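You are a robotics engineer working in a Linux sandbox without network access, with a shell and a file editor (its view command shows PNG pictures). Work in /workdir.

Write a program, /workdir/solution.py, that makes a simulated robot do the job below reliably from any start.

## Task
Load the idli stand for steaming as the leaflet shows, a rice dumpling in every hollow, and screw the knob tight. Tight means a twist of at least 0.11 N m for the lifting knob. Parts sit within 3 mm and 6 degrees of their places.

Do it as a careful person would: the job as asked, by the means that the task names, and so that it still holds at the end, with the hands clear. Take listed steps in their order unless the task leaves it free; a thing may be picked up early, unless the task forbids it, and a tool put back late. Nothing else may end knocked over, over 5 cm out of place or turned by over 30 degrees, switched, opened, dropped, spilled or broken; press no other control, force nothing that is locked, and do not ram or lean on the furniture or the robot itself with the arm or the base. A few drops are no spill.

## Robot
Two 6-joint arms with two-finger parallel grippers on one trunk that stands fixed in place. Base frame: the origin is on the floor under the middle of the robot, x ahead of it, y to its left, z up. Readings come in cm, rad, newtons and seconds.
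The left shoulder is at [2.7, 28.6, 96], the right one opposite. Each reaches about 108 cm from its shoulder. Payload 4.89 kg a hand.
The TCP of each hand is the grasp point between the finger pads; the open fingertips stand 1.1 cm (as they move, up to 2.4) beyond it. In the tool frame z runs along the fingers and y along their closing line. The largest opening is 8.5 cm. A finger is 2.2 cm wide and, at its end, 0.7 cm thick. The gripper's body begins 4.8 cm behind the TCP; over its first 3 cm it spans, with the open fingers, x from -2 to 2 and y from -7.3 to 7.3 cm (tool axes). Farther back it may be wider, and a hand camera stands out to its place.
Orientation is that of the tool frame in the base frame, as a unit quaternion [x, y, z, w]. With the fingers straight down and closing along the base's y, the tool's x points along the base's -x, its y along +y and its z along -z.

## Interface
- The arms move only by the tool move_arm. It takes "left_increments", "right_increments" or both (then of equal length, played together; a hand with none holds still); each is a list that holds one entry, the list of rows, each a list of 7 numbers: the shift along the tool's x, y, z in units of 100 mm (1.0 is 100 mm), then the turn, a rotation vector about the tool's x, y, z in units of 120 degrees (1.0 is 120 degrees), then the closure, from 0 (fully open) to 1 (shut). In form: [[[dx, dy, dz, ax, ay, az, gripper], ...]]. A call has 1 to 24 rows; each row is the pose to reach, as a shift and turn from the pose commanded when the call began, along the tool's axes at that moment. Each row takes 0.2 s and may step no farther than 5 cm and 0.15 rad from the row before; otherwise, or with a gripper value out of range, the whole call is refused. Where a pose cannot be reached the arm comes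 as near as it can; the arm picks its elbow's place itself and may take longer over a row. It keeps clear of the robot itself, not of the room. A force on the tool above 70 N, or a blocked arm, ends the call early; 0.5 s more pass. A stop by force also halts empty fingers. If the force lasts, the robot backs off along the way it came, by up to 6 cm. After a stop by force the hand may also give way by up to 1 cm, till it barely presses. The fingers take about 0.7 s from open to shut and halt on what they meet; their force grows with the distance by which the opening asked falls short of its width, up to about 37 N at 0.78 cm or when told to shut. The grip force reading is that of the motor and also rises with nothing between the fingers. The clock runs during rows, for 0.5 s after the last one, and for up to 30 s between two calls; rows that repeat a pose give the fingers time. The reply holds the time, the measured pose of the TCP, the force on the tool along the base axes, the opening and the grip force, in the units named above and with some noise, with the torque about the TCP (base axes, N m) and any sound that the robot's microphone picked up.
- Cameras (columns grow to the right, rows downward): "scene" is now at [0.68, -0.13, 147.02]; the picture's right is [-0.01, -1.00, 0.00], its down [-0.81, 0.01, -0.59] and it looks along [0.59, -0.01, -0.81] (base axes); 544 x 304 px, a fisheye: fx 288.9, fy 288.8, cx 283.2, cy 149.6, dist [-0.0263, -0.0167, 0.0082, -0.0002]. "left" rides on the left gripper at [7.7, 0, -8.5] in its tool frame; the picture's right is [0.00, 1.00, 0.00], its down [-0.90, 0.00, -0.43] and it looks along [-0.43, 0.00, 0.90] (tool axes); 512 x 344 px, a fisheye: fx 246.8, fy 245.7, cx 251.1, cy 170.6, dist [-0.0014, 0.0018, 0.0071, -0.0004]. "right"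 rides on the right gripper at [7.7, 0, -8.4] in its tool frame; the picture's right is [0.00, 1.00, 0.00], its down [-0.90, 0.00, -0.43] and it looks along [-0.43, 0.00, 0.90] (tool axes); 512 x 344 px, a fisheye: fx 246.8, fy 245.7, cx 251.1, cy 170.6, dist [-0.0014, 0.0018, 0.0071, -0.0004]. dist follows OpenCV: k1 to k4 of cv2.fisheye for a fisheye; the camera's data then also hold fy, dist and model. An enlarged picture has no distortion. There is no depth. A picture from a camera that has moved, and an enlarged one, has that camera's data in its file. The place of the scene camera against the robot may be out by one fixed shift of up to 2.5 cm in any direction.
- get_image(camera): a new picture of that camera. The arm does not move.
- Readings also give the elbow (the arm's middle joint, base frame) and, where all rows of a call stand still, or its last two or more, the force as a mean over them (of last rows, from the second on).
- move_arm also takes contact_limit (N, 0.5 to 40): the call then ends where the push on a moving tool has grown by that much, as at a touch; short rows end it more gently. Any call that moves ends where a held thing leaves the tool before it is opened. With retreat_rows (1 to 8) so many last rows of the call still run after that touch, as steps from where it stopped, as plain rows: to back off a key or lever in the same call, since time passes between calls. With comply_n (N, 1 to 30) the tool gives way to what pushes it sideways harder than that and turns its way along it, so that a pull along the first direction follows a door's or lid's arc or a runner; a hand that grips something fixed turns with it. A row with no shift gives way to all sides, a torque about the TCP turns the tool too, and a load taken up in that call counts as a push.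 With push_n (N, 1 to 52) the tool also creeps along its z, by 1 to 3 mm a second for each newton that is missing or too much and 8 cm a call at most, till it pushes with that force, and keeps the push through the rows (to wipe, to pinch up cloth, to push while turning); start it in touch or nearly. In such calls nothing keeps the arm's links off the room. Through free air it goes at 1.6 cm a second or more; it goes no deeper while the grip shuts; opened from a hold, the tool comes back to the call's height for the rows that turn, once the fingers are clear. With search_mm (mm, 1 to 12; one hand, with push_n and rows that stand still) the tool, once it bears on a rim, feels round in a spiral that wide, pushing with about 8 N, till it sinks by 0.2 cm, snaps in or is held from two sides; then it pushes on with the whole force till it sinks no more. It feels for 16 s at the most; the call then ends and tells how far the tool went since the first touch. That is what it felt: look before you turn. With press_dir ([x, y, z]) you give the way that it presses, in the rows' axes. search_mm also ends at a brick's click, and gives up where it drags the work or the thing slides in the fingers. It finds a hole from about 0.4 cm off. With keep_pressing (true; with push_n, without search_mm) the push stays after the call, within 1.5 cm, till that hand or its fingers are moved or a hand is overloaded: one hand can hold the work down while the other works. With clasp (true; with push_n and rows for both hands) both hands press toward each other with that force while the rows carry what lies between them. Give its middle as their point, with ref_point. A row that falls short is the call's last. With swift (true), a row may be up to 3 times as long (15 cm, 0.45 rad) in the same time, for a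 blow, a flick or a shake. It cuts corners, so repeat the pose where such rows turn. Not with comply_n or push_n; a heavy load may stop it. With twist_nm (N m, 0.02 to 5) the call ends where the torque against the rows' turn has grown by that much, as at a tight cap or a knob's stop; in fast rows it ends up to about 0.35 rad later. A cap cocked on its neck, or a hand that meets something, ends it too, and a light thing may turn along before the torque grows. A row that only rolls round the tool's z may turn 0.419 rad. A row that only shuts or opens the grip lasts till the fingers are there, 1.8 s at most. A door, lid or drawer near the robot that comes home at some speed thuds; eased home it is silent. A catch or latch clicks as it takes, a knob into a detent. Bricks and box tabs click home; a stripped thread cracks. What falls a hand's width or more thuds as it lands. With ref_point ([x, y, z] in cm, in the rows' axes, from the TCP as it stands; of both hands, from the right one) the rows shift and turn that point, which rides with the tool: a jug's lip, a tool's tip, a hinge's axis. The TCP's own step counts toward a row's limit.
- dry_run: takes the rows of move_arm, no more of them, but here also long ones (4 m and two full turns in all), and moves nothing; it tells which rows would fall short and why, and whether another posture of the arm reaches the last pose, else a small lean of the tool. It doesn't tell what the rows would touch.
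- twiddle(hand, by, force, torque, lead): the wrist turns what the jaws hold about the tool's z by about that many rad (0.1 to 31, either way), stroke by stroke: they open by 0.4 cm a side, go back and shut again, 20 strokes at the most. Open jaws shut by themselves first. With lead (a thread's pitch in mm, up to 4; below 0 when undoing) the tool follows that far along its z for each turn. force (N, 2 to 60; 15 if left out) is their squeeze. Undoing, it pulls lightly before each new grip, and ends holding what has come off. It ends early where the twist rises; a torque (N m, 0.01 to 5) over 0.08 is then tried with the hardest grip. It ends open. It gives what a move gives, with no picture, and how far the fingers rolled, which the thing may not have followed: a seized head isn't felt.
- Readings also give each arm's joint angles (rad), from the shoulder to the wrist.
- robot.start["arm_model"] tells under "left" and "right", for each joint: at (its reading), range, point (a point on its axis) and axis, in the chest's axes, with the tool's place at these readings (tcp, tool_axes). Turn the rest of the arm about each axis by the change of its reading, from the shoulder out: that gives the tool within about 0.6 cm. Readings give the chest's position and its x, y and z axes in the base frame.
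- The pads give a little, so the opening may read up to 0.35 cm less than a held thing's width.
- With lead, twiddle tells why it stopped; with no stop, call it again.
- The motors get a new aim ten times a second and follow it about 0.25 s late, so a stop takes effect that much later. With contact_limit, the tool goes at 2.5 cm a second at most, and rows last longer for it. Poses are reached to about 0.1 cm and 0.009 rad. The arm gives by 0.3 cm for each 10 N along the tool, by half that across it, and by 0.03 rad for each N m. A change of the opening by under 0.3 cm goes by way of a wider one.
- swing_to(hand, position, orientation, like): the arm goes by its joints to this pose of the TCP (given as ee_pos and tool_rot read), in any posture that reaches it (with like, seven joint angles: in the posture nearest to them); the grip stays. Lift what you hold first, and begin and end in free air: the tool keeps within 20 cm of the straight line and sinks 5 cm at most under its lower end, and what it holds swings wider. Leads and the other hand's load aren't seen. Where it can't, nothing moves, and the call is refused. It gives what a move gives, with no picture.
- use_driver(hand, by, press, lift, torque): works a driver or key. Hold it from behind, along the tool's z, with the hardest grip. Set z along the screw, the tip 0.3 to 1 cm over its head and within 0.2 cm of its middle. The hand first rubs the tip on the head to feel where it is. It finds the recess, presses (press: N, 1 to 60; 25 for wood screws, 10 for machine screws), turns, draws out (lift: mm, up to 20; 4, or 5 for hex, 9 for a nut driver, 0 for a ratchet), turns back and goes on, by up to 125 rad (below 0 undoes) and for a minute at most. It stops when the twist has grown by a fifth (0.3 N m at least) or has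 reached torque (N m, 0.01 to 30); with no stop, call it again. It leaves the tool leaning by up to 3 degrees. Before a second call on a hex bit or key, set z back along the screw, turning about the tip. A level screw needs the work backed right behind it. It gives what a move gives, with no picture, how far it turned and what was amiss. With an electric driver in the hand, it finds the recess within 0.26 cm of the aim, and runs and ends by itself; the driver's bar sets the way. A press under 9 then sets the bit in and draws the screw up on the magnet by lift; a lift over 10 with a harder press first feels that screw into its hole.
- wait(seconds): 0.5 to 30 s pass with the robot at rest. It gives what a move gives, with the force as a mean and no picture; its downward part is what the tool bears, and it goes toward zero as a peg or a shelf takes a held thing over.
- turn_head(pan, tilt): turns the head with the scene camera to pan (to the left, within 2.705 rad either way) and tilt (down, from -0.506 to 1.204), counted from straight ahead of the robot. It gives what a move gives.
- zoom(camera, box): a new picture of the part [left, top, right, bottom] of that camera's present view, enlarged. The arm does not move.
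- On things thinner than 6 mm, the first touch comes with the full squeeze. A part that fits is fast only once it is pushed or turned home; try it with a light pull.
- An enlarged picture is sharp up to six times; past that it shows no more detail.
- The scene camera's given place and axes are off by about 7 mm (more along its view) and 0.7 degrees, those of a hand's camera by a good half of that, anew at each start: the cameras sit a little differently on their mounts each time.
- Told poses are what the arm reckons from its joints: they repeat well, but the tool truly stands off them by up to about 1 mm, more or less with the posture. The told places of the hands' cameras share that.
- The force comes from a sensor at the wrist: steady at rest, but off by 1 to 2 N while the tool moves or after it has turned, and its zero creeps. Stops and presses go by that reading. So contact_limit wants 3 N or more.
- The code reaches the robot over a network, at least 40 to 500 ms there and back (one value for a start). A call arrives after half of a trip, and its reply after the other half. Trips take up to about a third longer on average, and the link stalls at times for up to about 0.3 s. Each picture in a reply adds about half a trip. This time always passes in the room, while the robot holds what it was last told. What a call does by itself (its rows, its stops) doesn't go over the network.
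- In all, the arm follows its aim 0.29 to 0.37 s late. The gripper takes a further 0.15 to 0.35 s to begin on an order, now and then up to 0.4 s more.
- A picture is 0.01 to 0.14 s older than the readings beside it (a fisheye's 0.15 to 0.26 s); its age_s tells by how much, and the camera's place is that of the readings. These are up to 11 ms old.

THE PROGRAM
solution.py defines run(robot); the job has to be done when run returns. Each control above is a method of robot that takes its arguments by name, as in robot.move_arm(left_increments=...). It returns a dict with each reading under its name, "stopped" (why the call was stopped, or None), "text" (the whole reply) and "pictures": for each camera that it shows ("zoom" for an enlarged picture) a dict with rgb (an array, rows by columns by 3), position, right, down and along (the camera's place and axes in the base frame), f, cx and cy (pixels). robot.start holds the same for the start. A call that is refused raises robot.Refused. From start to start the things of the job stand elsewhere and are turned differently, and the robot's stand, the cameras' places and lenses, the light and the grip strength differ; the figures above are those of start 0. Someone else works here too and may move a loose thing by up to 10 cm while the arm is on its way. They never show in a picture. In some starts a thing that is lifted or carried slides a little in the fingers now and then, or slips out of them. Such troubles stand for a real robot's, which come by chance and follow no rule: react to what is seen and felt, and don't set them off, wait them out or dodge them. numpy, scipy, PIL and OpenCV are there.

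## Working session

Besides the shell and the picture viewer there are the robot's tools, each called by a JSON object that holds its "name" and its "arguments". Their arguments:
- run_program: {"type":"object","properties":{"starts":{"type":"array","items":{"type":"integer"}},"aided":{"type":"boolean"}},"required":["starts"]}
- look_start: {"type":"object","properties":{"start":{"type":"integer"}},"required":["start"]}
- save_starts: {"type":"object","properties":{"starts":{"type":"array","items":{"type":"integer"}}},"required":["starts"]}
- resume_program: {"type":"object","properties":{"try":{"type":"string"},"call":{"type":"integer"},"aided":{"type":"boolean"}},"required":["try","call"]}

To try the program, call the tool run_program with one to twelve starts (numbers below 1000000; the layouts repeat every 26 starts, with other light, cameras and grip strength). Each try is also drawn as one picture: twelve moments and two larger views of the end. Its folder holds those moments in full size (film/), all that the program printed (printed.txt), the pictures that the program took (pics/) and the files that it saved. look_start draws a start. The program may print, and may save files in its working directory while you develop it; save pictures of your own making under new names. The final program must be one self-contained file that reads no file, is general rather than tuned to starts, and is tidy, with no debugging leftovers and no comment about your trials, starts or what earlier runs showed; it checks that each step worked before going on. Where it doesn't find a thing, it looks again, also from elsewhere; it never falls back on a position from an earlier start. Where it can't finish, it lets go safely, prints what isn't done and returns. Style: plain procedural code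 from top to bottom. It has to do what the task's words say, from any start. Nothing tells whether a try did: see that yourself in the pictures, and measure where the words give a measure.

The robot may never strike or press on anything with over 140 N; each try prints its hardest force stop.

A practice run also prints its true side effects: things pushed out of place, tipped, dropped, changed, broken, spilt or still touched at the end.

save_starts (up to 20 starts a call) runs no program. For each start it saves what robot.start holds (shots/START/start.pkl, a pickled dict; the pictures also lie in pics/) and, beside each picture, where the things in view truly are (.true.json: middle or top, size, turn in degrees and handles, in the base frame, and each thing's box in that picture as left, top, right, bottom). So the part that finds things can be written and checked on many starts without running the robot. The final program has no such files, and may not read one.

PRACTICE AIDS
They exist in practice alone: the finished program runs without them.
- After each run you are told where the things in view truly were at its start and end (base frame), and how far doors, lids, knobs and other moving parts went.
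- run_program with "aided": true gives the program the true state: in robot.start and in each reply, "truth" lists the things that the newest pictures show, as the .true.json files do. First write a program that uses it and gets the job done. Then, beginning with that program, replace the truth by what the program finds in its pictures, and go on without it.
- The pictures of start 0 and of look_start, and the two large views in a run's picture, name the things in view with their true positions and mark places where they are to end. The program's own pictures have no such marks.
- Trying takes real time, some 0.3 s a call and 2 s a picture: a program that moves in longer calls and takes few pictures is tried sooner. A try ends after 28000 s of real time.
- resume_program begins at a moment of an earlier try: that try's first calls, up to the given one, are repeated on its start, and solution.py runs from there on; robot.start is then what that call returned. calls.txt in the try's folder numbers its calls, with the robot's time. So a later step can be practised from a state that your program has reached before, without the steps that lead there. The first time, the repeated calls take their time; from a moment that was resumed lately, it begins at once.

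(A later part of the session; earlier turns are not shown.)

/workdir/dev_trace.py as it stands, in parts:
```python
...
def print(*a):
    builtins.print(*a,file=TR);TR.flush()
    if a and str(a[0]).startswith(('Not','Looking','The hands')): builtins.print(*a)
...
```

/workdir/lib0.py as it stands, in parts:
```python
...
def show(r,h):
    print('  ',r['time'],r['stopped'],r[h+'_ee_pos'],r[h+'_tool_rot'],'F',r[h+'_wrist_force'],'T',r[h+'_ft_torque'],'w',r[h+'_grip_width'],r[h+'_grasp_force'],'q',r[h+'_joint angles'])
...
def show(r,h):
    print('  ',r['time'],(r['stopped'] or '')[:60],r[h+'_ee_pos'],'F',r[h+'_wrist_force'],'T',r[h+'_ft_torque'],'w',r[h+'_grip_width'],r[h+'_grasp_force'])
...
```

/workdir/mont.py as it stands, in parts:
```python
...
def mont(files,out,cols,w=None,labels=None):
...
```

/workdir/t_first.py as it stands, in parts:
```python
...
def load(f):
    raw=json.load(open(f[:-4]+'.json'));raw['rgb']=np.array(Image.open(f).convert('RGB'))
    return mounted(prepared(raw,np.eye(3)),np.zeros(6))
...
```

{"name": "run_program", "arguments": {"starts": [2000,2001,2002,2003,2004,2005,2006,2007,2008]}}

```text
start 2000: the program ran to its end; ended at 828 s after 302 calls; force stops 0; side effects: none; picture: runs/038_start2000/film.png
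truly, at the start (base frame, cm): stand foot middle [80.8, -7.4, 81.5], turned -86.0 degrees; idli plate middle [70.2, 10.1, 75.4], turned -97.0 degrees; rice dumpling middle [95.8, -10.9, 75.7], turned 176.0 degrees; rice dumpling middle [74.7, -19.6, 75.7], turned -72.0 degrees; rice dumpling middle [96.6, -38.7, 75.7], turned -104.0 degrees; brass spacer middle [90.6, -38.0, 74.9], turned -98.0 degrees; idli plate middle [69.7, 33.9, 75.4], turned -1.0 degrees; rice dumpling middle [84.5, -43.3, 75.7], turned 149.0 degrees; rice dumpling middle [64.1, -16.0, 75.7], turned 123.0 degrees; rice dumpling middle [76.1, -33.4, 76.1], turned -90.0 degrees; brass spacer middle [85.0, -52.2, 74.9], turned 117.0 degrees; idli plate middle [90.7, 23.6, 75.4], turned -93.0 degrees; rice dumpling middle [65.9, -3.3, 75.7], turned -58.0 degrees; rice dumpling middle [86.7, -20.5, 75.7], turned -141.0 degrees; rice dumpling middle [99.9, -27.4, 75.7], turned -72.0 degrees; lifting knob middle [95.4, -4.5, 75.7], turned 141.0 degrees
truly, at the end (base frame, cm): stand foot middle [80.8, -7.5, 81.5], turned -88.0 degrees; idli plate middle [80.8, -7.5, 77.0], turned -75.0 degrees; rice dumpling middle [76.5, -8.8, 77.6], turned 178.0 degrees; rice dumpling middle [82.0, -3.4, 77.6], turned -115.0 degrees; rice dumpling middle [83.9, -10.7, 87.0], turned -101.0 degrees; idli plate middle [80.7, -7.5, 86.4], turned -75.0 degrees; rice dumpling middle [76.5, -8.8, 87.0], turned 168.0 degrees; rice dumpling middle [83.8, -10.8, 82.3], turned 174.0 degrees; rice dumpling middle [76.6, -8.8, 82.3], turned -72.0 degrees; idli plate middle [80.8, -7.6, 81.7], turned -75.0 degrees; rice dumpling middle [82.0, -3.5, 82.3], turned -116.0 degrees; rice dumpling middle [82.0, -3.2, 87.0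], turned -40.0 degrees; lifting knob middle [80.8, -7.5, 89.5], turned 150.0 degrees
The stand is loaded, and the knob took a twist of 0.17 N m.

start 2001: the program ran to its end; ended at 812 s after 342 calls; force stops 0; side effects: none; picture: runs/038_start2001/film.png
truly, at the start (base frame, cm): stand foot middle [80.5, -7.2, 81.5], turned -88.0 degrees; idli plate middle [70.5, 11.2, 75.4], turned -84.0 degrees; rice dumpling middle [91.7, -10.3, 75.7], turned -78.0 degrees; rice dumpling middle [87.2, -25.9, 75.7], turned 5.0 degrees; rice dumpling middle [82.1, -39.1, 76.1], turned 81.0 degrees; brass spacer middle [107.5, -26.4, 74.9], turned -45.0 degrees; idli plate middle [70.4, 30.3, 75.4], turned -84.0 degrees; rice dumpling middle [75.3, -53.2, 75.7], turned -169.0 degrees; rice dumpling middle [67.3, -17.2, 75.7], turned 146.0 degrees; rice dumpling middle [90.8, -36.9, 75.7], turned 176.0 degrees; brass spacer middle [68.3, -53.0, 74.9], turned 21.0 degrees; idli plate middle [90.9, 16.0, 75.4], turned 84.0 degrees; rice dumpling middle [82.6, -51.9, 75.7], turned 172.0 degrees; rice dumpling middle [89.8, -19.8, 75.7], turned 60.0 degrees; rice dumpling middle [78.4, -19.7, 75.7], turned 179.0 degrees; lifting knob middle [101.4, -29.6, 75.7], turned -86.0 degrees
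truly, at the end (base frame, cm): stand foot middle [81.1, -1.5, 81.5], turned -88.0 degrees; idli plate middle [81.1, -1.6, 77.0], turned -64.0 degrees; rice dumpling middle [81.3, 2.8, 77.6], turned -119.0 degrees; rice dumpling middle [81.5, 2.7, 87.0], turned 122.0 degrees; idli plate middle [81.1, -1.6, 86.4], turned -65.0 degrees; rice dumpling middle [77.0, -3.6, 87.0], turned -129.0 degrees; rice dumpling middle [81.4, 2.7, 82.3], turned 110.0 degrees; rice dumpling middle [77.1, -3.5, 82.3], turned -163.0 degrees; idli plate middle [81.1, -1.5, 81.7], turned 56.0 degrees; rice dumpling middle [84.6, -4.2, 87.0], turned -161.0 degrees; rice dumpling middle [77.1, -3.6, 77.6], turned 72.0 degrees; rice dumpling middle [84.8, -4.1, 77.6], turned -107.0 degrees; lifting knob middle [81.1, -1.5, 89.5], turned -96.0 degrees
Looking again, as the plate slipped out of the fingers.
The stand is loaded, and the knob took a twist of 0.16 N m.

start 2002: the program ran to its end; ended at 822 s after 324 calls; force stops 0; side effects: none; picture: runs/038_start2002/film.png
truly, at the start (base frame, cm): stand foot middle [78.2, -12.8, 81.5], turned 0.0 degrees; idli plate middle [76.3, 6.4, 75.4], turned -96.0 degrees; rice dumpling middle [68.5, -7.2, 75.7], turned -178.0 degrees; rice dumpling middle [87.9, -57.2, 75.7], turned -89.0 degrees; rice dumpling middle [91.3, -43.6, 75.7], turned -179.0 degrees; idli plate middle [76.8, 31.4, 75.4], turned 23.0 degrees; rice dumpling middle [96.3, -23.0, 75.7], turned 149.0 degrees; rice dumpling middle [82.4, -46.0, 76.1], turned 20.0 degrees; rice dumpling middle [66.4, -49.2, 75.7], turned 100.0 degrees; brass spacer middle [82.8, -26.2, 74.9], turned 144.0 degrees; idli plate middle [95.5, 1.0, 75.4],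 turned -87.0 degrees; rice dumpling middle [71.6, -41.6, 76.1], turned -178.0 degrees; rice dumpling middle [104.9, -47.5, 75.7], turned 132.0 degrees; rice dumpling middle [77.5, -57.3, 75.7], turned -102.0 degrees; lifting knob middle [101.5, -32.6, 75.7], turned -138.0 degrees
truly, at the end (base frame, cm): stand foot middle [78.2, -12.9, 81.5], turned 0.0 degrees; idli plate middle [78.2, -12.8, 77.0], turned -76.0 degrees; rice dumpling middle [79.4, -8.6, 77.6], turned 124.0 degrees; rice dumpling middle [73.9, -13.6, 87.0], turned -60.0 degrees; rice dumpling middle [79.7, -8.8, 82.3], turned 138.0 degrees; idli plate middle [78.2, -12.9, 86.4], turned 42.0 degrees; rice dumpling middle [74.0, -13.8, 82.3], turned 130.0 degrees; idli plate middle [78.3, -12.9, 81.7], turned -77.0 degrees; rice dumpling middle [73.9, -13.8, 77.6], turned -169.0 degrees; rice dumpling middle [79.8, -8.6, 87.0], turned 170.0 degrees; rice dumpling middle [81.3, -16.3, 87.0], turned -80.0 degrees; lifting knob middle [78.2, -12.9, 89.5], turned -141.0 degrees
Looking again, as the fingers did not get hold of the knob.
The stand is loaded, and the knob took a twist of 0.16 N m.

start 2003: the program ran to its end; ended at 838 s after 315 calls; force stops 0; side effects: none; picture: runs/038_start2003/film.png
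truly, at the start (base frame, cm): stand foot middle [90.1, -11.4, 81.5], turned -90.0 degrees; idli plate middle [70.1, -0.1, 75.4], turned -91.0 degrees; rice dumpling middle [63.4, -31.2, 75.7], turned 147.0 degrees; rice dumpling middle [95.8, -53.6, 75.7], turned 122.0 degrees; rice dumpling middle [73.2, -22.1, 75.7], turned 103.0 degrees; idli plate middle [70.9, 18.3, 75.4], turned 88.0 degrees; rice dumpling middle [88.7, -44.7, 75.7], turned -94.0 degrees; rice dumpling middle [73.2, -29.4, 75.7], turned -102.0 degrees; rice dumpling middle [89.4, -30.0, 75.7], turned -151.0 degrees; brass spacer middle [61.5, -59.4, 74.9], turned 158.0 degrees; idli plate middle [88.8, 13.6, 75.4], turned -87.0 degrees; rice dumpling middle [82.4, -62.6, 75.7], turned 72.0 degrees; rice dumpling middle [86.6, -22.4, 75.7], turned 42.0 degrees; rice dumpling middle [94.3, -23.9, 75.7], turned -103.0 degrees; lifting knob middle [75.7, -63.2, 75.7], turned 41.0 degrees; steel tray middle [77.0, -46.1, 74.7], turned -90.0 degrees
truly, at the end (base frame, cm): stand foot middle [87.0, -11.0, 81.5], turned -91.0 degrees; idli plate middle [86.9, -11.0, 77.0], turned -69.0 degrees; rice dumpling middle [82.7, -12.5, 82.3], turned 158.0 degrees; rice dumpling middle [90.3, -14.0, 87.0], turned 145.0 degrees; rice dumpling middle [82.7, -12.5, 77.6], turned 110.0 degrees; idli plate middle [86.9, -11.0, 86.4], turned 49.0 degrees; rice dumpling middle [87.6, -6.7, 87.0], turned -51.0 degrees; idli plate middle [86.9, -11.0, 81.7], turned -70.0 degrees; rice dumpling middle [82.6, -12.4, 87.0], turned 109.0 degrees; lifting knob middle [87.0, -11.0, 89.5], turned 50.0 degrees
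The stand is loaded, and the knob took a twist of 0.17 N m.

start 2004: the program ran to its end; ended at 790 s after 325 calls; force stops 0; side effects: none; picture: runs/038_start2004/film.png
truly, at the start (base frame, cm): stand foot middle [77.1, -8.1, 81.5], turned -32.0 degrees; idli plate middle [70.1, 11.8, 75.4], turned -92.0 degrees; rice dumpling middle [86.3, 5.9, 75.7], turned 123.0 degrees; rice dumpling middle [88.6, -21.2, 75.7], turned 98.0 degrees; rice dumpling middle [61.9, -42.6, 75.7], turned 173.0 degrees; idli plate middle [69.8, 37.5, 75.4], turned 31.0 degrees; rice dumpling middle [74.2, -20.6, 75.7], turned -41.0 degrees; rice dumpling middle [81.5, -51.4, 75.7], turned -5.0 degrees; rice dumpling middle [65.3, -53.8, 75.7], turned -75.0 degrees; brass spacer middle [63.7, -8.8, 74.9], turned 88.0 degrees; idli plate middle [104.6, 23.1, 75.4], turned -145.0 degrees; rice dumpling middle [103.9, -39.6, 75.7], turned -119.0 degrees; rice dumpling middle [91.8, -52.0, 75.7], turned -40.0 degrees; rice dumpling middle [62.9, -26.0, 75.7], turned 125.0 degrees; lifting knob middle [93.2, -32.2, 75.7], turned -117.0 degrees; steel tray middle [74.5, -37.0, 74.7], turned -90.0 degrees
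truly, at the end (base frame, cm): stand foot middle [76.8, -8.0, 81.5], turned -48.0 degrees; idli plate middle [76.8, -8.0, 77.0], turned -79.0 degrees; rice dumpling middle [79.7, -11.6, 77.6], turned 171.0 degrees; rice dumpling middle [72.4, -8.9, 77.6], turned 93.0 degrees; rice dumpling middle [79.5, -11.6, 82.3], turned 145.0 degrees; brass spacer middle [76.8, -8.0, 84.0], turned -22.0 degrees; idli plate middle [76.8, -8.0, 86.4], turned 40.0 degrees; rice dumpling middle [78.2, -4.0, 77.6], turned -89.0 degrees; rice dumpling middle [79.5, -11.3, 87.0], turned 30.0 degrees; rice dumpling middle [72.4, -8.9, 87.0], turned -53.0 degrees; brass spacer middle [76.8, -8.0, 79.3], turned 68.0 degrees; idli plate middle [76.8, -8.0, 81.7], turned 160.0 degrees; rice dumpling middle [72.5, -8.8, 82.3], turned -140.0 degrees; rice dumpling middle [78.3, -3.9, 87.0], turned 0.0 degrees; rice dumpling middle [78.4, -3.9, 82.3], turned 80.0 degrees; lifting knob middle [76.8, -8.0, 89.5], turned -144.0 degrees
Looking again, as the plate slipped out of the fingers.
The stand is loaded, and the knob took a twist of 0.17 N m.

start 2005: the program ran to its end; ended at 771 s after 309 calls; force stops 0; side effects: none; picture: runs/038_start2005/film.png
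truly, at the start (base frame, cm): stand foot middle [78.3, -16.4, 81.5], turned -88.0 degrees; idli plate middle [70.8, 1.6, 75.4], turned -86.0 degrees; rice dumpling middle [66.2, -21.3, 75.7], turned -92.0 degrees; rice dumpling middle [72.0, -62.2, 75.7], turned 75.0 degrees; rice dumpling middle [81.5, -43.5, 76.1], turned -103.0 degrees; brass spacer middle [78.3, -60.7, 74.9], turned 31.0 degrees; idli plate middle [79.6, 23.8, 75.4], turned 50.0 degrees; rice dumpling middle [96.5, -47.4, 75.7], turned 179.0 degrees; rice dumpling middle [64.8, -62.5, 75.7], turned -29.0 degrees; rice dumpling middle [99.8, -57.4, 75.7], turned 27.0 degrees; brass spacer middle [87.9, -56.7, 74.9], turned 17.0 degrees; idli plate middle [89.3, 2.6, 75.4], turned -88.0 degrees; rice dumpling middle [94.9, -19.6, 75.7], turned -174.0 degrees; rice dumpling middle [75.9, -33.0, 75.7], turned -128.0 degrees; rice dumpling middle [64.4, -27.5, 75.7], turned 105.0 degrees; lifting knob middle [89.4, -29.2, 75.7], turned -135.0 degrees
truly, at the end (base frame, cm): stand foot middle [78.3, -16.4, 81.5], turned -89.0 degrees; idli plate middle [78.3, -16.5, 77.0], turned -56.0 degrees; rice dumpling middle [78.0, -12.2, 77.6], turned -118.0 degrees; rice dumpling middle [82.3, -18.5, 87.0], turned 116.0 degrees; idli plate middle [78.4, -16.5, 86.4], turned 64.0 degrees; rice dumpling middle [74.6, -18.9, 82.3], turned -164.0 degrees; rice dumpling middle [74.7, -18.9, 87.0], turned 7.0 degrees; rice dumpling middle [78.2, -12.0, 87.0], turned 22.0 degrees; idli plate middle [78.4, -16.4, 81.7], turned -56.0 degrees; rice dumpling middle [74.6, -19.0, 77.6], turned -173.0 degrees; lifting knob middle [78.3, -16.4, 89.5], turned -165.0 degrees
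The stand is loaded, and the knob took a twist of 0.16 N m.

start 2006: the program ran to its end; ended at 729 s after 284 calls; force stops 0; side effects: none; picture: runs/038_start2006/film.png
truly, at the start (base frame, cm): stand foot middle [80.9, -6.5, 81.5], turned -88.0 degrees; idli plate middle [71.8, 9.7, 75.4], turned -90.0 degrees; rice dumpling middle [69.8, -3.1, 75.7], turned 122.0 degrees; rice dumpling middle [69.9, -10.7, 75.7], turned 3.0 degrees; rice dumpling middle [69.0, -19.7, 75.7], turned -102.0 degrees; brass spacer middle [82.3, -16.5, 74.9], turned -77.0 degrees; idli plate middle [68.3, 33.6, 75.4], turned 123.0 degrees; rice dumpling middle [62.5, -9.8, 75.7], turned -67.0 degrees; rice dumpling middle [64.1, -34.9, 75.7], turned -67.0 degrees; rice dumpling middle [64.3, -50.3, 75.7], turned 81.0 degrees; brass spacer middle [97.0, -37.1, 74.9], turned -171.0 degrees; idli plate middle [89.6, 25.2, 75.4], turned 87.0 degrees; rice dumpling middle [95.9, 0.6, 75.7], turned 160.0 degrees; rice dumpling middle [77.6, -52.6, 75.7], turned -63.0 degrees; rice dumpling middle [91.9, -40.6, 75.7], turned 30.0 degrees; lifting knob middle [91.3, -14.4, 75.7], turned -104.0 degrees
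truly, at the end (base frame, cm): stand foot middle [81.0, -6.5, 81.5], turned -91.0 degrees; idli plate middle [81.0, -6.5, 77.0], turned -68.0 degrees; rice dumpling middle [84.5, -9.3, 77.6], turned 179.0 degrees; rice dumpling middle [81.6, -2.2, 77.6], turned -33.0 degrees; rice dumpling middle [81.6, -2.3, 82.3], turned -138.0 degrees; brass spacer middle [81.0, -6.5, 79.3], turned -145.0 degrees; idli plate middle [81.0, -6.5, 86.4], turned 53.0 degrees; rice dumpling middle [84.6, -9.3, 82.3], turned -101.0 degrees; rice dumpling middle [76.8, -8.3, 82.3], turned -60.0 degrees; rice dumpling middle [76.9, -8.4, 87.0], turned 121.0 degrees; idli plate middle [81.0, -6.5, 81.7], turned 52.0 degrees; rice dumpling middle [76.9, -8.4, 77.6], turned 157.0 degrees; rice dumpling middle [81.6, -2.2, 87.0], turned -7.0 degrees; rice dumpling middle [84.5, -9.1, 87.0], turned 43.0 degrees; lifting knob middle [81.0, -6.5, 89.5], turned 155.0 degrees
The stand is loaded, and the knob took a twist of 0.16 N m.

start 2007: the program ran to its end; ended at 731 s after 298 calls; force stops 0; side effects: none; picture: runs/038_start2007/film.png
truly, at the start (base frame, cm): stand foot middle [86.1, -14.6, 81.5], turned -90.0 degrees; idli plate middle [77.0, 1.0, 75.4], turned -90.0 degrees; rice dumpling middle [69.7, -61.7, 75.7], turned -90.0 degrees; rice dumpling middle [79.4, -28.3, 75.7], turned -119.0 degrees; rice dumpling middle [102.2, -39.7, 75.7], turned 79.0 degrees; brass spacer middle [91.1, -25.6, 74.9], turned -33.0 degrees; idli plate middle [72.5, 24.7, 75.4], turned 120.0 degrees; rice dumpling middle [95.9, -32.6, 75.7], turned 48.0 degrees; rice dumpling middle [69.1, -17.6, 75.7], turned -116.0 degrees; rice dumpling middle [94.3, -47.3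, 75.7], turned -112.0 degrees; brass spacer middle [95.2, -21.8, 74.9], turned -1.0 degrees; idli plate middle [98.8, 7.7, 75.4], turned -99.0 degrees; rice dumpling middle [73.0, -24.0, 75.7], turned 162.0 degrees; rice dumpling middle [76.0, -14.0, 75.7], turned 136.0 degrees; rice dumpling middle [87.4, -31.7, 75.7], turned 10.0 degrees; lifting knob middle [104.3, -51.8, 75.7], turned -125.0 degrees
truly, at the end (base frame, cm): stand foot middle [86.1, -14.6, 81.5], turned -90.0 degrees; idli plate middle [86.1, -14.6, 77.0], turned -73.0 degrees; rice dumpling middle [81.7, -16.1, 87.0], turned -55.0 degrees; rice dumpling middle [87.2, -10.4, 87.0], turned 117.0 degrees; idli plate middle [86.1, -14.6, 86.4], turned 47.0 degrees; rice dumpling middle [81.8, -15.9, 82.3], turned 57.0 degrees; rice dumpling middle [89.5, -17.8, 82.3], turned -160.0 degrees; rice dumpling middle [89.3, -17.7, 87.0], turned -101.0 degrees; idli plate middle [86.1, -14.6, 81.7], turned -74.0 degrees; rice dumpling middle [81.8, -15.9, 77.6], turned 166.0 degrees; rice dumpling middle [87.1, -10.3, 77.6], turned 86.0 degrees; lifting knob middle [86.1, -14.6, 89.5], turned -144.0 degrees
The stand is loaded, and the knob took a twist of 0.17 N m.

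start 2008: the program ran to its end; ended at 887 s after 380 calls; force stops 0; side effects: none; picture: runs/038_start2008/film.png
truly, at the start (base frame, cm): stand foot middle [81.0, -4.5, 81.5], turned -91.0 degrees; idli plate middle [72.4, 14.4, 75.4], turned -101.0 degrees; rice dumpling middle [76.8, -44.7, 76.1], turned -80.0 degrees; rice dumpling middle [68.6, -17.2, 75.7], turned 94.0 degrees; rice dumpling middle [86.7, -18.6, 75.7], turned -152.0 degrees; brass spacer middle [74.7, -15.9, 74.9], turned 91.0 degrees; idli plate middle [70.4, 38.0, 75.4], turned 63.0 degrees; rice dumpling middle [70.5, -44.4, 76.1], turned 156.0 degrees; rice dumpling middle [91.3, -34.9, 75.7], turned -120.0 degrees; rice dumpling middle [69.5, -54.1, 75.7], turned -94.0 degrees; brass spacer middle [92.4, -2.4, 74.9], turned 133.0 degrees; idli plate middle [101.9, 26.6, 75.4], turned 2.0 degrees; rice dumpling middle [92.1, -9.6, 75.7], turned -23.0 degrees; rice dumpling middle [61.9, -37.3, 75.7], turned 64.0 degrees; rice dumpling middle [97.6, -36.4, 75.7], turned -97.0 degrees; lifting knob middle [83.2, -55.0, 75.7], turned 111.0 degrees
truly, at the end (base frame, cm): stand foot middle [80.9, -4.6, 81.5], turned -101.0 degrees; idli plate middle [80.8, -4.6, 77.0], turned -73.0 degrees; rice dumpling middle [82.0, -0.5, 87.0], turned 31.0 degrees; rice dumpling middle [76.5, -6.1, 77.6], turned 90.0 degrees; idli plate middle [80.9, -4.6, 86.4], turned 45.0 degrees; rice dumpling middle [83.9, -7.8, 87.0], turned -130.0 degrees; rice dumpling middle [81.9, -0.3, 82.3], turned -150.0 degrees; rice dumpling middle [76.6, -6.0, 87.0], turned -63.0 degrees; idli plate middle [80.8, -4.6, 81.7], turned -74.0 degrees; rice dumpling middle [82.0,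 -0.4, 77.6], turned -72.0 degrees; rice dumpling middle [76.6, -6.0, 82.3], turned 75.0 degrees; rice dumpling middle [83.9, -7.8, 82.3], turned -128.0 degrees; lifting knob middle [80.9, -4.6, 89.5], turned 115.0 degrees
Looking again, as the plate slipped out of the fingers.
Looking again, as the fingers did not get hold of the knob.
The stand is loaded, and the knob took a twist of 0.17 N m.
```

{"name": "run_program", "arguments": {"starts": [2009,2010,2011,2012,2013,2014,2015,2016,2017]}}

```text
start 2009: the program ran to its end; ended at 886 s after 319 calls; force stops 0; side effects: none; picture: runs/039_start2009/film.png
truly, at the start (base frame, cm): stand foot middle [88.2, -9.3, 81.5], turned -2.0 degrees; idli plate middle [71.4, 5.0, 75.4], turned -96.0 degrees; rice dumpling middle [92.4, -52.0, 75.7], turned -143.0 degrees; rice dumpling middle [90.7, -23.1, 75.7], turned 109.0 degrees; rice dumpling middle [66.2, -56.5, 75.7], turned 0.0 degrees; brass spacer middle [73.4, -59.3, 74.9], turned -70.0 degrees; idli plate middle [67.1, 33.0, 75.4], turned -139.0 degrees; rice dumpling middle [81.3, -20.2, 75.7], turned 167.0 degrees; rice dumpling middle [69.3, -26.7, 75.7], turned -95.0 degrees; rice dumpling middle [62.2, -28.3, 75.7], turned 131.0 degrees; brass spacer middle [71.2, -9.8, 74.9], turned 179.0 degrees; idli plate middle [94.3, 27.3, 75.4], turned -55.0 degrees; rice dumpling middle [65.4, -12.0, 75.7], turned -107.0 degrees; rice dumpling middle [83.2, -38.0, 76.1], turned 42.0 degrees; rice dumpling middle [90.9, -36.7, 75.7], turned 43.0 degrees; lifting knob middle [106.3, -49.3, 75.7], turned -59.0 degrees
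truly, at the end (base frame, cm): stand foot middle [86.7, -9.4, 81.5], turned -2.0 degrees; idli plate middle [86.7, -9.4, 77.0], turned -69.0 degrees; rice dumpling middle [90.0, -12.1, 87.0], turned -122.0 degrees; rice dumpling middle [82.6, -10.7, 87.0], turned 62.0 degrees; idli plate middle [86.7, -9.4, 86.4], turned 170.0 degrees; rice dumpling middle [87.4, -5.1, 77.6], turned 123.0 degrees; rice dumpling middle [87.4, -4.8, 87.0], turned 165.0 degrees; brass spacer middle [86.8, -9.4, 79.3], turned 172.0 degrees; idli plate middle [86.7, -9.4, 81.7], turned -70.0 degrees; rice dumpling middle [82.6, -10.8, 77.6], turned -108.0 degrees; rice dumpling middle [82.6, -10.9, 82.3], turned 55.0 degrees; lifting knob middle [86.7, -9.4, 89.5], turned -96.0 degrees
The stand is loaded, and the knob took a twist of 0.17 N m.

start 2010: the program ran to its end; ended at 810 s after 329 calls; force stops 0; side effects: none; picture: runs/039_start2010/film.png
truly, at the start (base frame, cm): stand foot middle [90.1, -7.5, 81.5], turned -32.0 degrees; idli plate middle [71.2, 6.6, 75.4], turned -86.0 degrees; rice dumpling middle [65.9, -26.9, 75.7], turned -73.0 degrees; rice dumpling middle [92.4, -22.0, 75.7], turned -124.0 degrees; rice dumpling middle [62.6, -50.3, 75.7], turned 70.0 degrees; brass spacer middle [69.6, -17.5, 74.9], turned -129.0 degrees; idli plate middle [70.9, 26.3, 75.4], turned 178.0 degrees; rice dumpling middle [91.6, -35.7, 75.7], turned 83.0 degrees; rice dumpling middle [67.1, -57.9, 75.7], turned -99.0 degrees; rice dumpling middle [77.5, -55.4, 75.7], turned 53.0 degrees; brass spacer middle [75.3, -27.8, 74.9], turned -113.0 degrees; idli plate middle [89.7, 16.9, 75.4], turned -92.0 degrees; rice dumpling middle [92.6, -46.3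, 75.7], turned -76.0 degrees; rice dumpling middle [90.7, -28.2, 75.7], turned 94.0 degrees; rice dumpling middle [100.7, -35.2, 75.7], turned 157.0 degrees; lifting knob middle [107.8, -44.4, 75.7], turned 12.0 degrees
truly, at the end (base frame, cm): stand foot middle [86.5, -9.5, 81.5], turned -31.0 degrees; idli plate middle [86.5, -9.5, 77.0], turned -68.0 degrees; rice dumpling middle [87.2, -5.3, 87.0], turned 106.0 degrees; brass spacer middle [86.6, -9.5, 79.3], turned -125.0 degrees; idli plate middle [86.5, -9.5, 86.4], turned 171.0 degrees; rice dumpling middle [82.4, -11.3, 77.6], turned 100.0 degrees; rice dumpling middle [82.3, -11.4, 87.0], turned -59.0 degrees; rice dumpling middle [89.9, -12.3, 87.0], turned 132.0 degrees; idli plate middle [86.5, -9.5, 81.7], turned -69.0 degrees; rice dumpling middle [82.4, -11.3, 82.3], turned -55.0 degrees; lifting knob middle [86.5, -9.5, 89.5], turned -12.0 degrees
The stand is loaded, and the knob took a twist of 0.16 N m.

start 2011: the program ran to its end; ended at 986 s after 420 calls; force stops 0; side effects: none; picture: runs/039_start2011/film.png
truly, at the start (base frame, cm): stand foot middle [85.0, -13.9, 81.5], turned -170.0 degrees; idli plate middle [74.9, 7.3, 75.4], turned 34.0 degrees; rice dumpling middle [100.1, -34.5, 75.7], turned -179.0 degrees; rice dumpling middle [66.9, -30.5, 75.7], turned 158.0 degrees; rice dumpling middle [67.9, -21.3, 75.7], turned 58.0 degrees; brass spacer middle [95.0, -35.2, 74.9], turned 4.0 degrees; idli plate middle [95.1, 35.1, 75.4], turned -145.0 degrees; rice dumpling middle [69.4, -8.1, 75.7], turned 153.0 degrees; rice dumpling middle [71.2, -55.1, 75.7], turned 39.0 degrees; rice dumpling middle [72.8, -14.6, 75.7], turned 130.0 degrees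; brass spacer middle [95.4, -43.3, 74.9], turned -131.0 degrees; idli plate middle [97.3, 8.8, 75.4], turned -90.0 degrees; rice dumpling middle [67.3, -48.4, 75.7], turned -53.0 degrees; rice dumpling middle [80.9, -44.8, 76.1], turned -63.0 degrees; rice dumpling middle [96.9, -48.9, 75.7], turned -19.0 degrees; lifting knob middle [96.5, -6.5, 75.7], turned -83.0 degrees
truly, at the end (base frame, cm): stand foot middle [84.9, -14.0, 81.5], turned -169.0 degrees; idli plate middle [85.0, -14.0, 77.0], turned 55.0 degrees; rice dumpling middle [80.8, -16.1, 77.6], turned 61.0 degrees; idli plate middle [84.9, -14.0, 86.4], turned 173.0 degrees; rice dumpling middle [80.9, -15.9, 87.0], turned 75.0 degrees; brass spacer middle [84.9, -14.0, 84.0], turned -57.0 degrees; idli plate middle [84.9, -14.1, 81.7], turned -66.0 degrees; rice dumpling middle [85.4, -9.7, 87.0], turned -8.0 degrees; rice dumpling middle [80.7, -16.0, 82.3], turned 38.0 degrees; rice dumpling middle [88.3, -16.8, 87.0], turned 3.0 degrees; lifting knob middle [84.9, -14.0, 89.5], turned -98.0 degrees
Looking again, as the spacer slipped out of the fingers.
Looking again, as the spacer slipped out of the fingers.
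The stand is loaded, and the knob took a twist of 0.17 N m.

start 2012: the program ran to its end; ended at 1267 s after 579 calls; force stops 0; side effects: none; picture: runs/039_start2012/film.png
truly, at the start (base frame, cm): stand foot middle [83.9, -9.4, 81.5], turned -86.0 degrees; idli plate middle [76.7, 11.0, 75.4], turned -112.0 degrees; rice dumpling middle [68.8, -20.4, 75.7], turned -106.0 degrees; rice dumpling middle [81.0, -56.6, 75.7], turned 161.0 degrees; rice dumpling middle [107.8, -38.0, 75.7], turned 147.0 degrees; brass spacer middle [81.5, -21.9, 74.9], turned -16.0 degrees; idli plate middle [78.4, 37.9, 75.4], turned 76.0 degrees; rice dumpling middle [97.2, -34.2, 75.7], turned -70.0 degrees; rice dumpling middle [72.8, -3.3, 75.7], turned -126.0 degrees; rice dumpling middle [73.4, -50.3, 75.7], turned 42.0 degrees; brass spacer middle [93.4, -27.7, 74.9], turned 41.0 degrees; idli plate middle [101.7, 26.9, 75.4], turned -36.0 degrees; rice dumpling middle [70.1, -9.8, 75.7], turned 63.0 degrees; rice dumpling middle [84.9, -40.3, 76.1], turned 25.0 degrees; rice dumpling middle [95.3, -12.9, 75.7], turned 63.0 degrees; lifting knob middle [94.2, -40.5, 75.7], turned 33.0 degrees
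truly, at the end (base frame, cm): stand foot middle [83.5, -9.3, 81.5], turned -103.0 degrees; idli plate middle [83.5, -9.4, 77.0], turned -84.0 degrees; rice dumpling middle [85.6, -13.1, 87.0], turned 168.0 degrees; rice dumpling middle [85.6, -5.6, 87.0], turned 173.0 degrees; idli plate middle [83.5, -9.3, 86.4], turned 31.0 degrees; rice dumpling middle [86.0, -12.9, 82.3], turned -118.0 degrees; rice dumpling middle [78.6, -9.6, 87.0], turned 68.0 degrees; brass spacer middle [83.5, -9.3, 84.0], turned 62.0 degrees; idli plate middle [83.5, -9.3, 81.7], turned -86.0 degrees; rice dumpling middle [79.1, -9.6, 77.6], turned 41.0 degrees; rice dumpling middle [79.2, -9.7, 82.3], turned 33.0 degrees; lifting knob middle [83.5, -9.3, 89.5], turned 13.0 degrees
Looking again, as the spacer slipped out of the fingers.
Looking again, as the fingers did not get hold of the spacer.
Looking again, as the fingers did not get hold of the spacer.
Looking again, as the fingers did not get hold of the spacer.
Looking again, as the fingers did not get hold of the spacer.
Looking again, as the fingers did not get hold of the spacer.
The stand is loaded, and the knob took a twist of 0.14 N m.

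start 2013: the program ran to its end; ended at 774 s after 285 calls; force stops 0; side effects: none; picture: runs/039_start2013/film.png
truly, at the start (base frame, cm): stand foot middle [77.6, -19.4, 81.5], turned -96.0 degrees; idli plate middle [70.7, 9.1, 75.4], turned -94.0 degrees; rice dumpling middle [65.9, -19.4, 75.7], turned 67.0 degrees; rice dumpling middle [62.8, -33.7, 75.8], turned 44.0 degrees; rice dumpling middle [72.9, -46.0, 76.1], turned 161.0 degrees; brass spacer middle [82.1, -55.4, 74.9], turned 156.0 degrees; idli plate middle [77.2, 34.0, 75.4], turned 176.0 degrees; rice dumpling middle [102.0, -55.5, 75.7], turned 128.0 degrees; rice dumpling middle [62.5, -53.5, 75.7], turned 110.0 degrees; rice dumpling middle [75.7, -30.3, 75.7], turned -140.0 degrees; brass spacer middle [91.1, -26.3, 74.9], turned 163.0 degrees; idli plate middle [92.1, 14.8, 75.4], turned -87.0 degrees; rice dumpling middle [74.5, -4.0, 75.7], turned 51.0 degrees; rice dumpling middle [87.1, -31.8, 75.7], turned -4.0 degrees; rice dumpling middle [91.9, -47.5, 75.7], turned 1.0 degrees; lifting knob middle [85.6, -3.7, 75.7], turned 65.0 degrees
truly, at the end (base frame, cm): stand foot middle [77.6, -19.3, 81.5], turned -97.0 degrees; idli plate middle [77.6, -19.2, 77.0], turned -75.0 degrees; rice dumpling middle [80.6, -22.3, 77.6], turned 125.0 degrees; rice dumpling middle [73.4, -20.2, 82.3], turned -174.0 degrees; idli plate middle [77.6, -19.3, 86.4], turned 164.0 degrees; rice dumpling middle [73.4, -20.3, 87.0], turned 150.0 degrees; rice dumpling middle [80.7, -22.4, 87.0], turned 121.0 degrees; idli plate middle [77.6, -19.3, 81.7], turned -76.0 degrees; rice dumpling middle [78.7, -15.0, 82.3], turned -4.0 degrees; rice dumpling middle [73.2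, -20.2, 77.6], turned 5.0 degrees; rice dumpling middle [78.9, -14.9, 87.0], turned 42.0 degrees; lifting knob middle [77.6, -19.3, 89.5], turned 31.0 degrees
The stand is loaded, and the knob took a twist of 0.16 N m.

start 2014: the program ran to its end; ended at 773 s after 298 calls; force stops 0; side effects: none; picture: runs/039_start2014/film.png
truly, at the start (base frame, cm): stand foot middle [73.4, -22.1, 81.5], turned -73.0 degrees; idli plate middle [71.2, 9.7, 75.4], turned -167.0 degrees; rice dumpling middle [70.3, -9.1, 75.7], turned 72.0 degrees; rice dumpling middle [86.0, -15.2, 75.7], turned 149.0 degrees; rice dumpling middle [68.8, -61.4, 75.7], turned -162.0 degrees; brass spacer middle [62.3, -27.5, 74.9], turned -166.0 degrees; idli plate middle [75.3, 34.7, 75.4], turned 5.0 degrees; rice dumpling middle [62.3, -40.1, 75.7], turned -6.0 degrees; rice dumpling middle [71.3, -39.0, 76.1], turned -143.0 degrees; rice dumpling middle [103.6, -46.3, 75.7], turned -160.0 degrees; idli plate middle [90.6, 4.5, 75.4], turned 91.0 degrees; rice dumpling middle [90.0, -43.6, 75.7], turned 56.0 degrees; rice dumpling middle [101.8, -40.5, 75.7], turned 94.0 degrees; rice dumpling middle [90.9, -58.8, 75.7], turned -17.0 degrees; lifting knob middle [89.3, -9.0, 75.7], turned 156.0 degrees; steel tray middle [74.5, -42.0, 74.7], turned -90.0 degrees
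truly, at the end (base frame, cm): stand foot middle [73.4, -22.1, 81.5], turned -74.0 degrees; idli plate middle [73.4, -22.0, 81.7], turned 162.0 degrees; rice dumpling middle [74.5, -17.7, 77.6], turned 16.0 degrees; rice dumpling middle [76.6, -25.2, 77.6], turned -145.0 degrees; rice dumpling middle [76.4, -25.2, 87.0], turned -138.0 degrees; brass spacer middle [73.4, -22.1, 79.3], turned -153.0 degrees; idli plate middle [73.4, -22.1, 86.4], turned -77.0 degrees; rice dumpling middle [69.0, -23.1, 77.6], turned -132.0 degrees; rice dumpling middle [74.7, -17.8, 87.0], turned -115.0 degrees; brass spacer middle [73.4, -22.0, 84.0], turned -16.0 degrees; idli plate middle [73.4, -22.1, 77.0], turned 45.0 degrees; rice dumpling middle [69.2, -22.8, 82.3], turned 110.0 degrees; rice dumpling middle [69.2, -23.0, 87.0], turned 3.0 degrees; lifting knob middle [73.4, -22.1, 89.5], turned 118.0 degrees
The stand is loaded, and the knob took a twist of 0.16 N m.

start 2015: the program ran to its end; ended at 904 s after 389 calls; force stops 0; side effects: none; picture: runs/039_start2015/film.png
truly, at the start (base frame, cm): stand foot middle [86.2, -15.2, 81.5], turned 91.0 degrees; idli plate middle [69.7, -14.7, 75.4], turned -179.0 degrees; rice dumpling middle [88.8, -32.0, 75.7], turned 3.0 degrees; rice dumpling middle [77.3, -56.6, 75.7], turned 90.0 degrees; rice dumpling middle [69.6, -35.7, 76.1], turned 153.0 degrees; brass spacer middle [63.6, -28.3, 74.9], turned -110.0 degrees; idli plate middle [70.5, 30.7, 75.4], turned -16.0 degrees; rice dumpling middle [79.8, -34.8, 76.1], turned 12.0 degrees; rice dumpling middle [63.9, -52.8, 75.7], turned -65.0 degrees; rice dumpling middle [111.8, -47.1, 75.7], turned 165.0 degrees; idli plate middle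 [88.9, 3.1, 75.4], turned -165.0 degrees; rice dumpling middle [63.5, -42.3, 75.7], turned 164.0 degrees; rice dumpling middle [101.9, -53.4, 75.7], turned -79.0 degrees; rice dumpling middle [79.3, -26.6, 75.7], turned 111.0 degrees; lifting knob middle [94.9, -35.2, 75.7], turned -45.0 degrees; steel tray middle [75.2, -41.8, 74.7], turned -89.0 degrees
truly, at the end (base frame, cm): stand foot middle [86.3, -15.2, 81.5], turned 81.0 degrees; idli plate middle [86.3, -15.2, 77.0], turned 159.0 degrees; rice dumpling middle [87.8, -10.8, 87.0], turned 132.0 degrees; brass spacer middle [86.3, -15.2, 84.0], turned -66.0 degrees; idli plate middle [86.3, -15.2, 86.4], turned -80.0 degrees; rice dumpling middle [81.9, -15.8, 77.6], turned 94.0 degrees; rice dumpling middle [81.8, -15.9, 87.0], turned -73.0 degrees; rice dumpling middle [81.9, -15.9, 82.3], turned 173.0 degrees; idli plate middle [86.3, -15.2, 81.7], turned 160.0 degrees; rice dumpling middle [89.1, -18.4, 87.0], turned -74.0 degrees; lifting knob middle [86.3, -15.2, 89.5], turned -76.0 degrees
Looking again, as the fingers did not get hold of the spacer.
Looking again, as the spacer slipped out of the fingers.
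The stand is loaded, and the knob took a twist of 0.21 N m.

start 2016: the program ran to its end; ended at 733 s after 286 calls; force stops 0; side effects: none; picture: runs/039_start2016/film.png
truly, at the start (base frame, cm): stand foot middle [78.6, -20.1, 81.5], turned -11.0 degrees; idli plate middle [70.3, 1.1, 75.4], turned -91.0 degrees; rice dumpling middle [71.3, -43.2, 76.1], turned -163.0 degrees; rice dumpling middle [68.9, -54.3, 76.1], turned -105.0 degrees; rice dumpling middle [94.5, -31.1, 75.7], turned -143.0 degrees; brass spacer middle [72.6, -31.5, 74.9], turned 112.0 degrees; idli plate middle [91.1, 25.1, 75.4], turned 79.0 degrees; rice dumpling middle [94.8, -44.8, 75.7], turned 86.0 degrees; rice dumpling middle [88.1, -64.0, 75.7], turned 91.0 degrees; rice dumpling middle [65.8, -31.7, 75.7], turned -47.0 degrees; brass spacer middle [104.4, -41.6, 74.9], turned 102.0 degrees; idli plate middle [89.2, -0.9, 75.4], turned 96.0 degrees; rice dumpling middle [90.7, -16.0, 75.7], turned 46.0 degrees; rice dumpling middle [94.9, -53.5, 75.7], turned -134.0 degrees; rice dumpling middle [66.4, -23.8, 75.7], turned -40.0 degrees; lifting knob middle [104.7, -46.8, 75.7], turned -80.0 degrees
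truly, at the end (base frame, cm): stand foot middle [78.6, -20.0, 81.5], turned -10.0 degrees; idli plate middle [78.5, -20.0, 81.7], turned -82.0 degrees; rice dumpling middle [80.1, -16.0, 87.0], turned 12.0 degrees; idli plate middle [78.5, -20.0, 86.4], turned 38.0 degrees; rice dumpling middle [74.1, -20.7, 82.3], turned 104.0 degrees; rice dumpling middle [74.1, -20.5, 87.0], turned 118.0 degrees; rice dumpling middle [74.1, -20.8, 77.6], turned -36.0 degrees; idli plate middle [78.5, -20.0, 77.0], turned 40.0 degrees; rice dumpling middle [81.4, -23.4, 77.6], turned 110.0 degrees; rice dumpling middle [81.1, -23.5, 87.0], turned -125.0 degrees; rice dumpling middle [80.1, -16.0, 77.6], turned -87.0 degrees; lifting knob middle [78.6, -20.0, 89.5], turned -93.0 degrees
The stand is loaded, and the knob took a twist of 0.16 N m.

start 2017: the program ran to its end; ended at 742 s after 288 calls; force stops 0; side effects: none; picture: runs/039_start2017/film.png
truly, at the start (base frame, cm): stand foot middle [85.4, -6.4, 81.5], turned -89.0 degrees; idli plate middle [80.2, 11.6, 75.4], turned -87.0 degrees; rice dumpling middle [97.4, -31.5, 75.7], turned -57.0 degrees; rice dumpling middle [91.4, -33.0, 75.7], turned -79.0 degrees; rice dumpling middle [70.3, -9.3, 75.7], turned 155.0 degrees; brass spacer middle [72.0, -2.8, 74.9], turned 48.0 degrees; idli plate middle [75.5, 36.4, 75.4], turned 64.0 degrees; rice dumpling middle [78.3, -21.2, 75.7], turned 159.0 degrees; rice dumpling middle [95.4, -7.5, 75.7], turned -59.0 degrees; rice dumpling middle [85.8, -20.9, 75.7], turned -51.0 degrees; brass spacer middle [69.7, -18.9, 74.9], turned -137.0 degrees; idli plate middle [99.3, 30.7, 75.4], turned -177.0 degrees; rice dumpling middle [93.1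, -53.5, 75.7], turned -161.0 degrees; rice dumpling middle [96.0, -14.7, 75.7], turned -115.0 degrees; rice dumpling middle [105.1, -42.9, 75.7], turned -161.0 degrees; lifting knob middle [97.2, -42.3, 75.7], turned -4.0 degrees
truly, at the end (base frame, cm): stand foot middle [85.4, -6.0, 81.5], turned -102.0 degrees; idli plate middle [85.4, -6.0, 77.0], turned -80.0 degrees; rice dumpling middle [86.9, -1.7, 87.0], turned -30.0 degrees; rice dumpling middle [81.1, -6.6, 82.3], turned -77.0 degrees; rice dumpling middle [86.9, -1.8, 82.3], turned 99.0 degrees; brass spacer middle [85.4, -6.0, 79.3], turned 27.0 degrees; idli plate middle [85.4, -5.9, 86.4], turned 40.0 degrees; rice dumpling middle [88.3, -9.3, 82.3], turned 112.0 degrees; rice dumpling middle [86.9, -1.6, 77.6], turned -115.0 degrees; rice dumpling middle [81.0, -6.6, 77.6], turned -55.0 degrees; brass spacer middle [85.4, -5.9, 84.0], turned -143.0 degrees; idli plate middle [85.4, -5.9, 81.7], turned 160.0 degrees; rice dumpling middle [81.0, -6.6, 87.0], turned -142.0 degrees; rice dumpling middle [88.3, -9.3, 77.6], turned -59.0 degrees; rice dumpling middle [88.2, -9.2, 87.0], turned -148.0 degrees; lifting knob middle [85.4, -6.0, 89.5], turned -23.0 degrees
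The stand is loaded, and the knob took a twist of 0.16 N m.
```

```bash
cd /workdir; cat > t_pics.py <<'EOF'
import glob,json,os,sys
r=sys.argv[1]
F=sorted(glob.glob('runs/%s/pics/*.json'%r))
C=[l.split() for l in open('runs/%s/calls.txt'%r)]
P=[c for c in C if c[3] in('get_image','zoom')]
F=[f for f in F if not os.path.basename(f).startswith('000')]
if len(sys.argv)==2:
    print(' '.join('%s:%s(%d,%d,%d)'%(c[0],os.path.basename(f).split('_')[1][0],*json.load(open(f))['position']) for f,c in zip(F,P)))
else:
    from mont import mont
    D={c[0]:f[:-4]+'png' for f,c in zip(F,P)}
    mont([D[a] for a in sys.argv[2:]],'/tmp/show.png',3,512,labels=sys.argv[2:])
EOF
python3 t_pics.py 039_start2012
```

```text
3:z(35,34,116) 4:z(35,34,116) 5:z(36,-39,116) 6:z(36,-39,116) 7:z(36,-39,116) 9:r(74,6,99) 11:r(60,-15,96) 13:r(83,-27,99) 15:r(62,-14,109) 17:r(58,-23,107) 19:r(84,-21,107) 21:r(85,-46,107) 23:r(59,-45,107) 26:l(59,9,106) 28:l(83,9,107) 30:l(84,29,107) 32:l(58,29,107) 34:l(85,8,99) 36:l(60,1,96) 38:l(66,-20,99) 40:l(62,0,109) 43:l(68,19,91) 49:l(72,-9,96) 54:l(72,-9,96) 58:r(84,-14,92) 64:r(75,0,98) 69:r(75,0,98) 72:r(62,-6,93) 78:r(84,-22,98) 83:r(84,-22,98) 86:r(59,-12,92) 92:r(69,-13,98) 97:r(69,-13,98) 100:r(70,-22,91) 106:r(73,-11,97) 113:r(73,-11,97) 117:l(89,26,91) 123:l(73,-3,96) 128:l(73,-3,96) 132:r(58,-21,93) 138:r(75,0,98) 143:r(75,0,98) 146:r(87,-33,94) 152:r(78,-7,99) 157:r(78,-6,99) 160:r(74,-38,93) 166:r(69,-13,98) 171:r(69,-13,98) 174:r(82,-27,91) 182:r(67,-13,107) 184:r(75,-23,107) 186:r(58,-23,107) 188:r(84,-21,107) 190:r(85,-46,106) 192:r(59,-45,107) 195:l(59,9,106) 197:l(83,9,107) 199:l(84,29,107) 201:l(58,29,106) 204:r(83,-22,94) 205:z(83,-22,94) 207:r(82,-35,96) 208:z(82,-35,96) 210:r(80,-48,94) 211:z(80,-48,94) 220:r(67,-13,107) 222:r(75,-23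,107) 224:r(58,-23,107) 226:r(84,-21,107) 228:r(85,-46,106) 230:r(59,-45,106) 233:l(59,9,106) 235:l(83,9,106) 237:l(84,29,106) 239:l(58,29,106) 242:r(83,-22,94) 243:z(83,-22,94) 245:r(82,-35,96) 246:z(82,-35,96) 248:r(80,-48,94) 249:z(80,-48,94) 259:r(67,-13,107) 261:r(75,-23,107) 263:r(58,-23,107) 265:r(84,-21,107) 267:r(84,-46,107) 269:r(59,-45,106) 272:l(59,9,106) 274:l(83,10,106) 276:l(84,29,106) 278:l(58,29,106) 281:r(85,-23,94) 282:z(85,-23,94) 284:r(84,-36,96) 285:z(84,-36,96) 287:r(83,-48,94) 288:z(83,-48,94) 298:r(67,-13,107) 300:r(75,-23,107) 302:r(58,-23,107) 304:r(84,-21,106) 306:r(85,-46,106) 308:r(59,-45,107) 311:l(59,9,106) 313:l(83,9,106) 315:l(84,29,106) 317:l(58,29,106) 320:r(85,-23,94) 321:z(85,-23,94) 323:r(84,-36,95) 324:z(84,-36,95) 326:r(83,-48,94) 327:z(83,-48,94) 336:r(67,-13,107) 338:r(75,-23,107) 340:r(58,-23,107) 342:r(84,-21,106) 344:r(84,-46,106) 346:r(59,-45,107) 349:l(59,9,106) 351:l(84,9,106) 353:l(84,29,106) 355:l(58,29,106) 358:r(85,-23,94) 359:z(85,-23,94) 361:r(84,-36,96) 362:z(84,-36,96) 364:r(83,-48,94) 365:z(83,-48,94) 374:r(67,-13,107) 376:r(75,-23,107) 378:r(58,-23,107) 380:r(84,-21,107) 382:r(85,-46,106) 384:r(59,-45,107) 387:l(59,9,106) 389:l(83,9,106) 391:l(84,29,106) 393:l(58,29,106) 396:r(85,-23,94) 397:z(85,-23,94) 399:r(84,-36,96) 400:z(84,-36,96) 402:r(83,-48,94) 403:z(83,-48,94) 415:r(56,-14,94) 416:z(56,-14,94) 418:r(57,-27,96) 419:z(57,-27,96) 421:r(57,-39,93) 422:z(57,-39,93) 434:r(63,-42,93) 435:z(63,-42,93) 437:r(53,-51,96) 438:z(53,-51,96) 440:r(42,-55,94) 441:z(42,-55,94) 444:r(56,-52,92) 450:r(73,-11,97) 457:r(73,-11,97) 461:l(66,37,91) 467:l(72,-4,96) 474:l(72,-4,98) 483:l(72,-6,98) 487:r(96,-36,90) 493:r(76,-13,95) 498:r(76,-12,100) 501:r(71,-50,92) 507:r(76,-13,98) 512:r(76,-13,103) 515:r(70,-47,92) 521:r(69,-13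,98) 526:r(69,-13,102) 529:r(87,-40,94) 535:r(74,-11,100) 540:r(74,-11,105) 543:r(76,-10,105)
```

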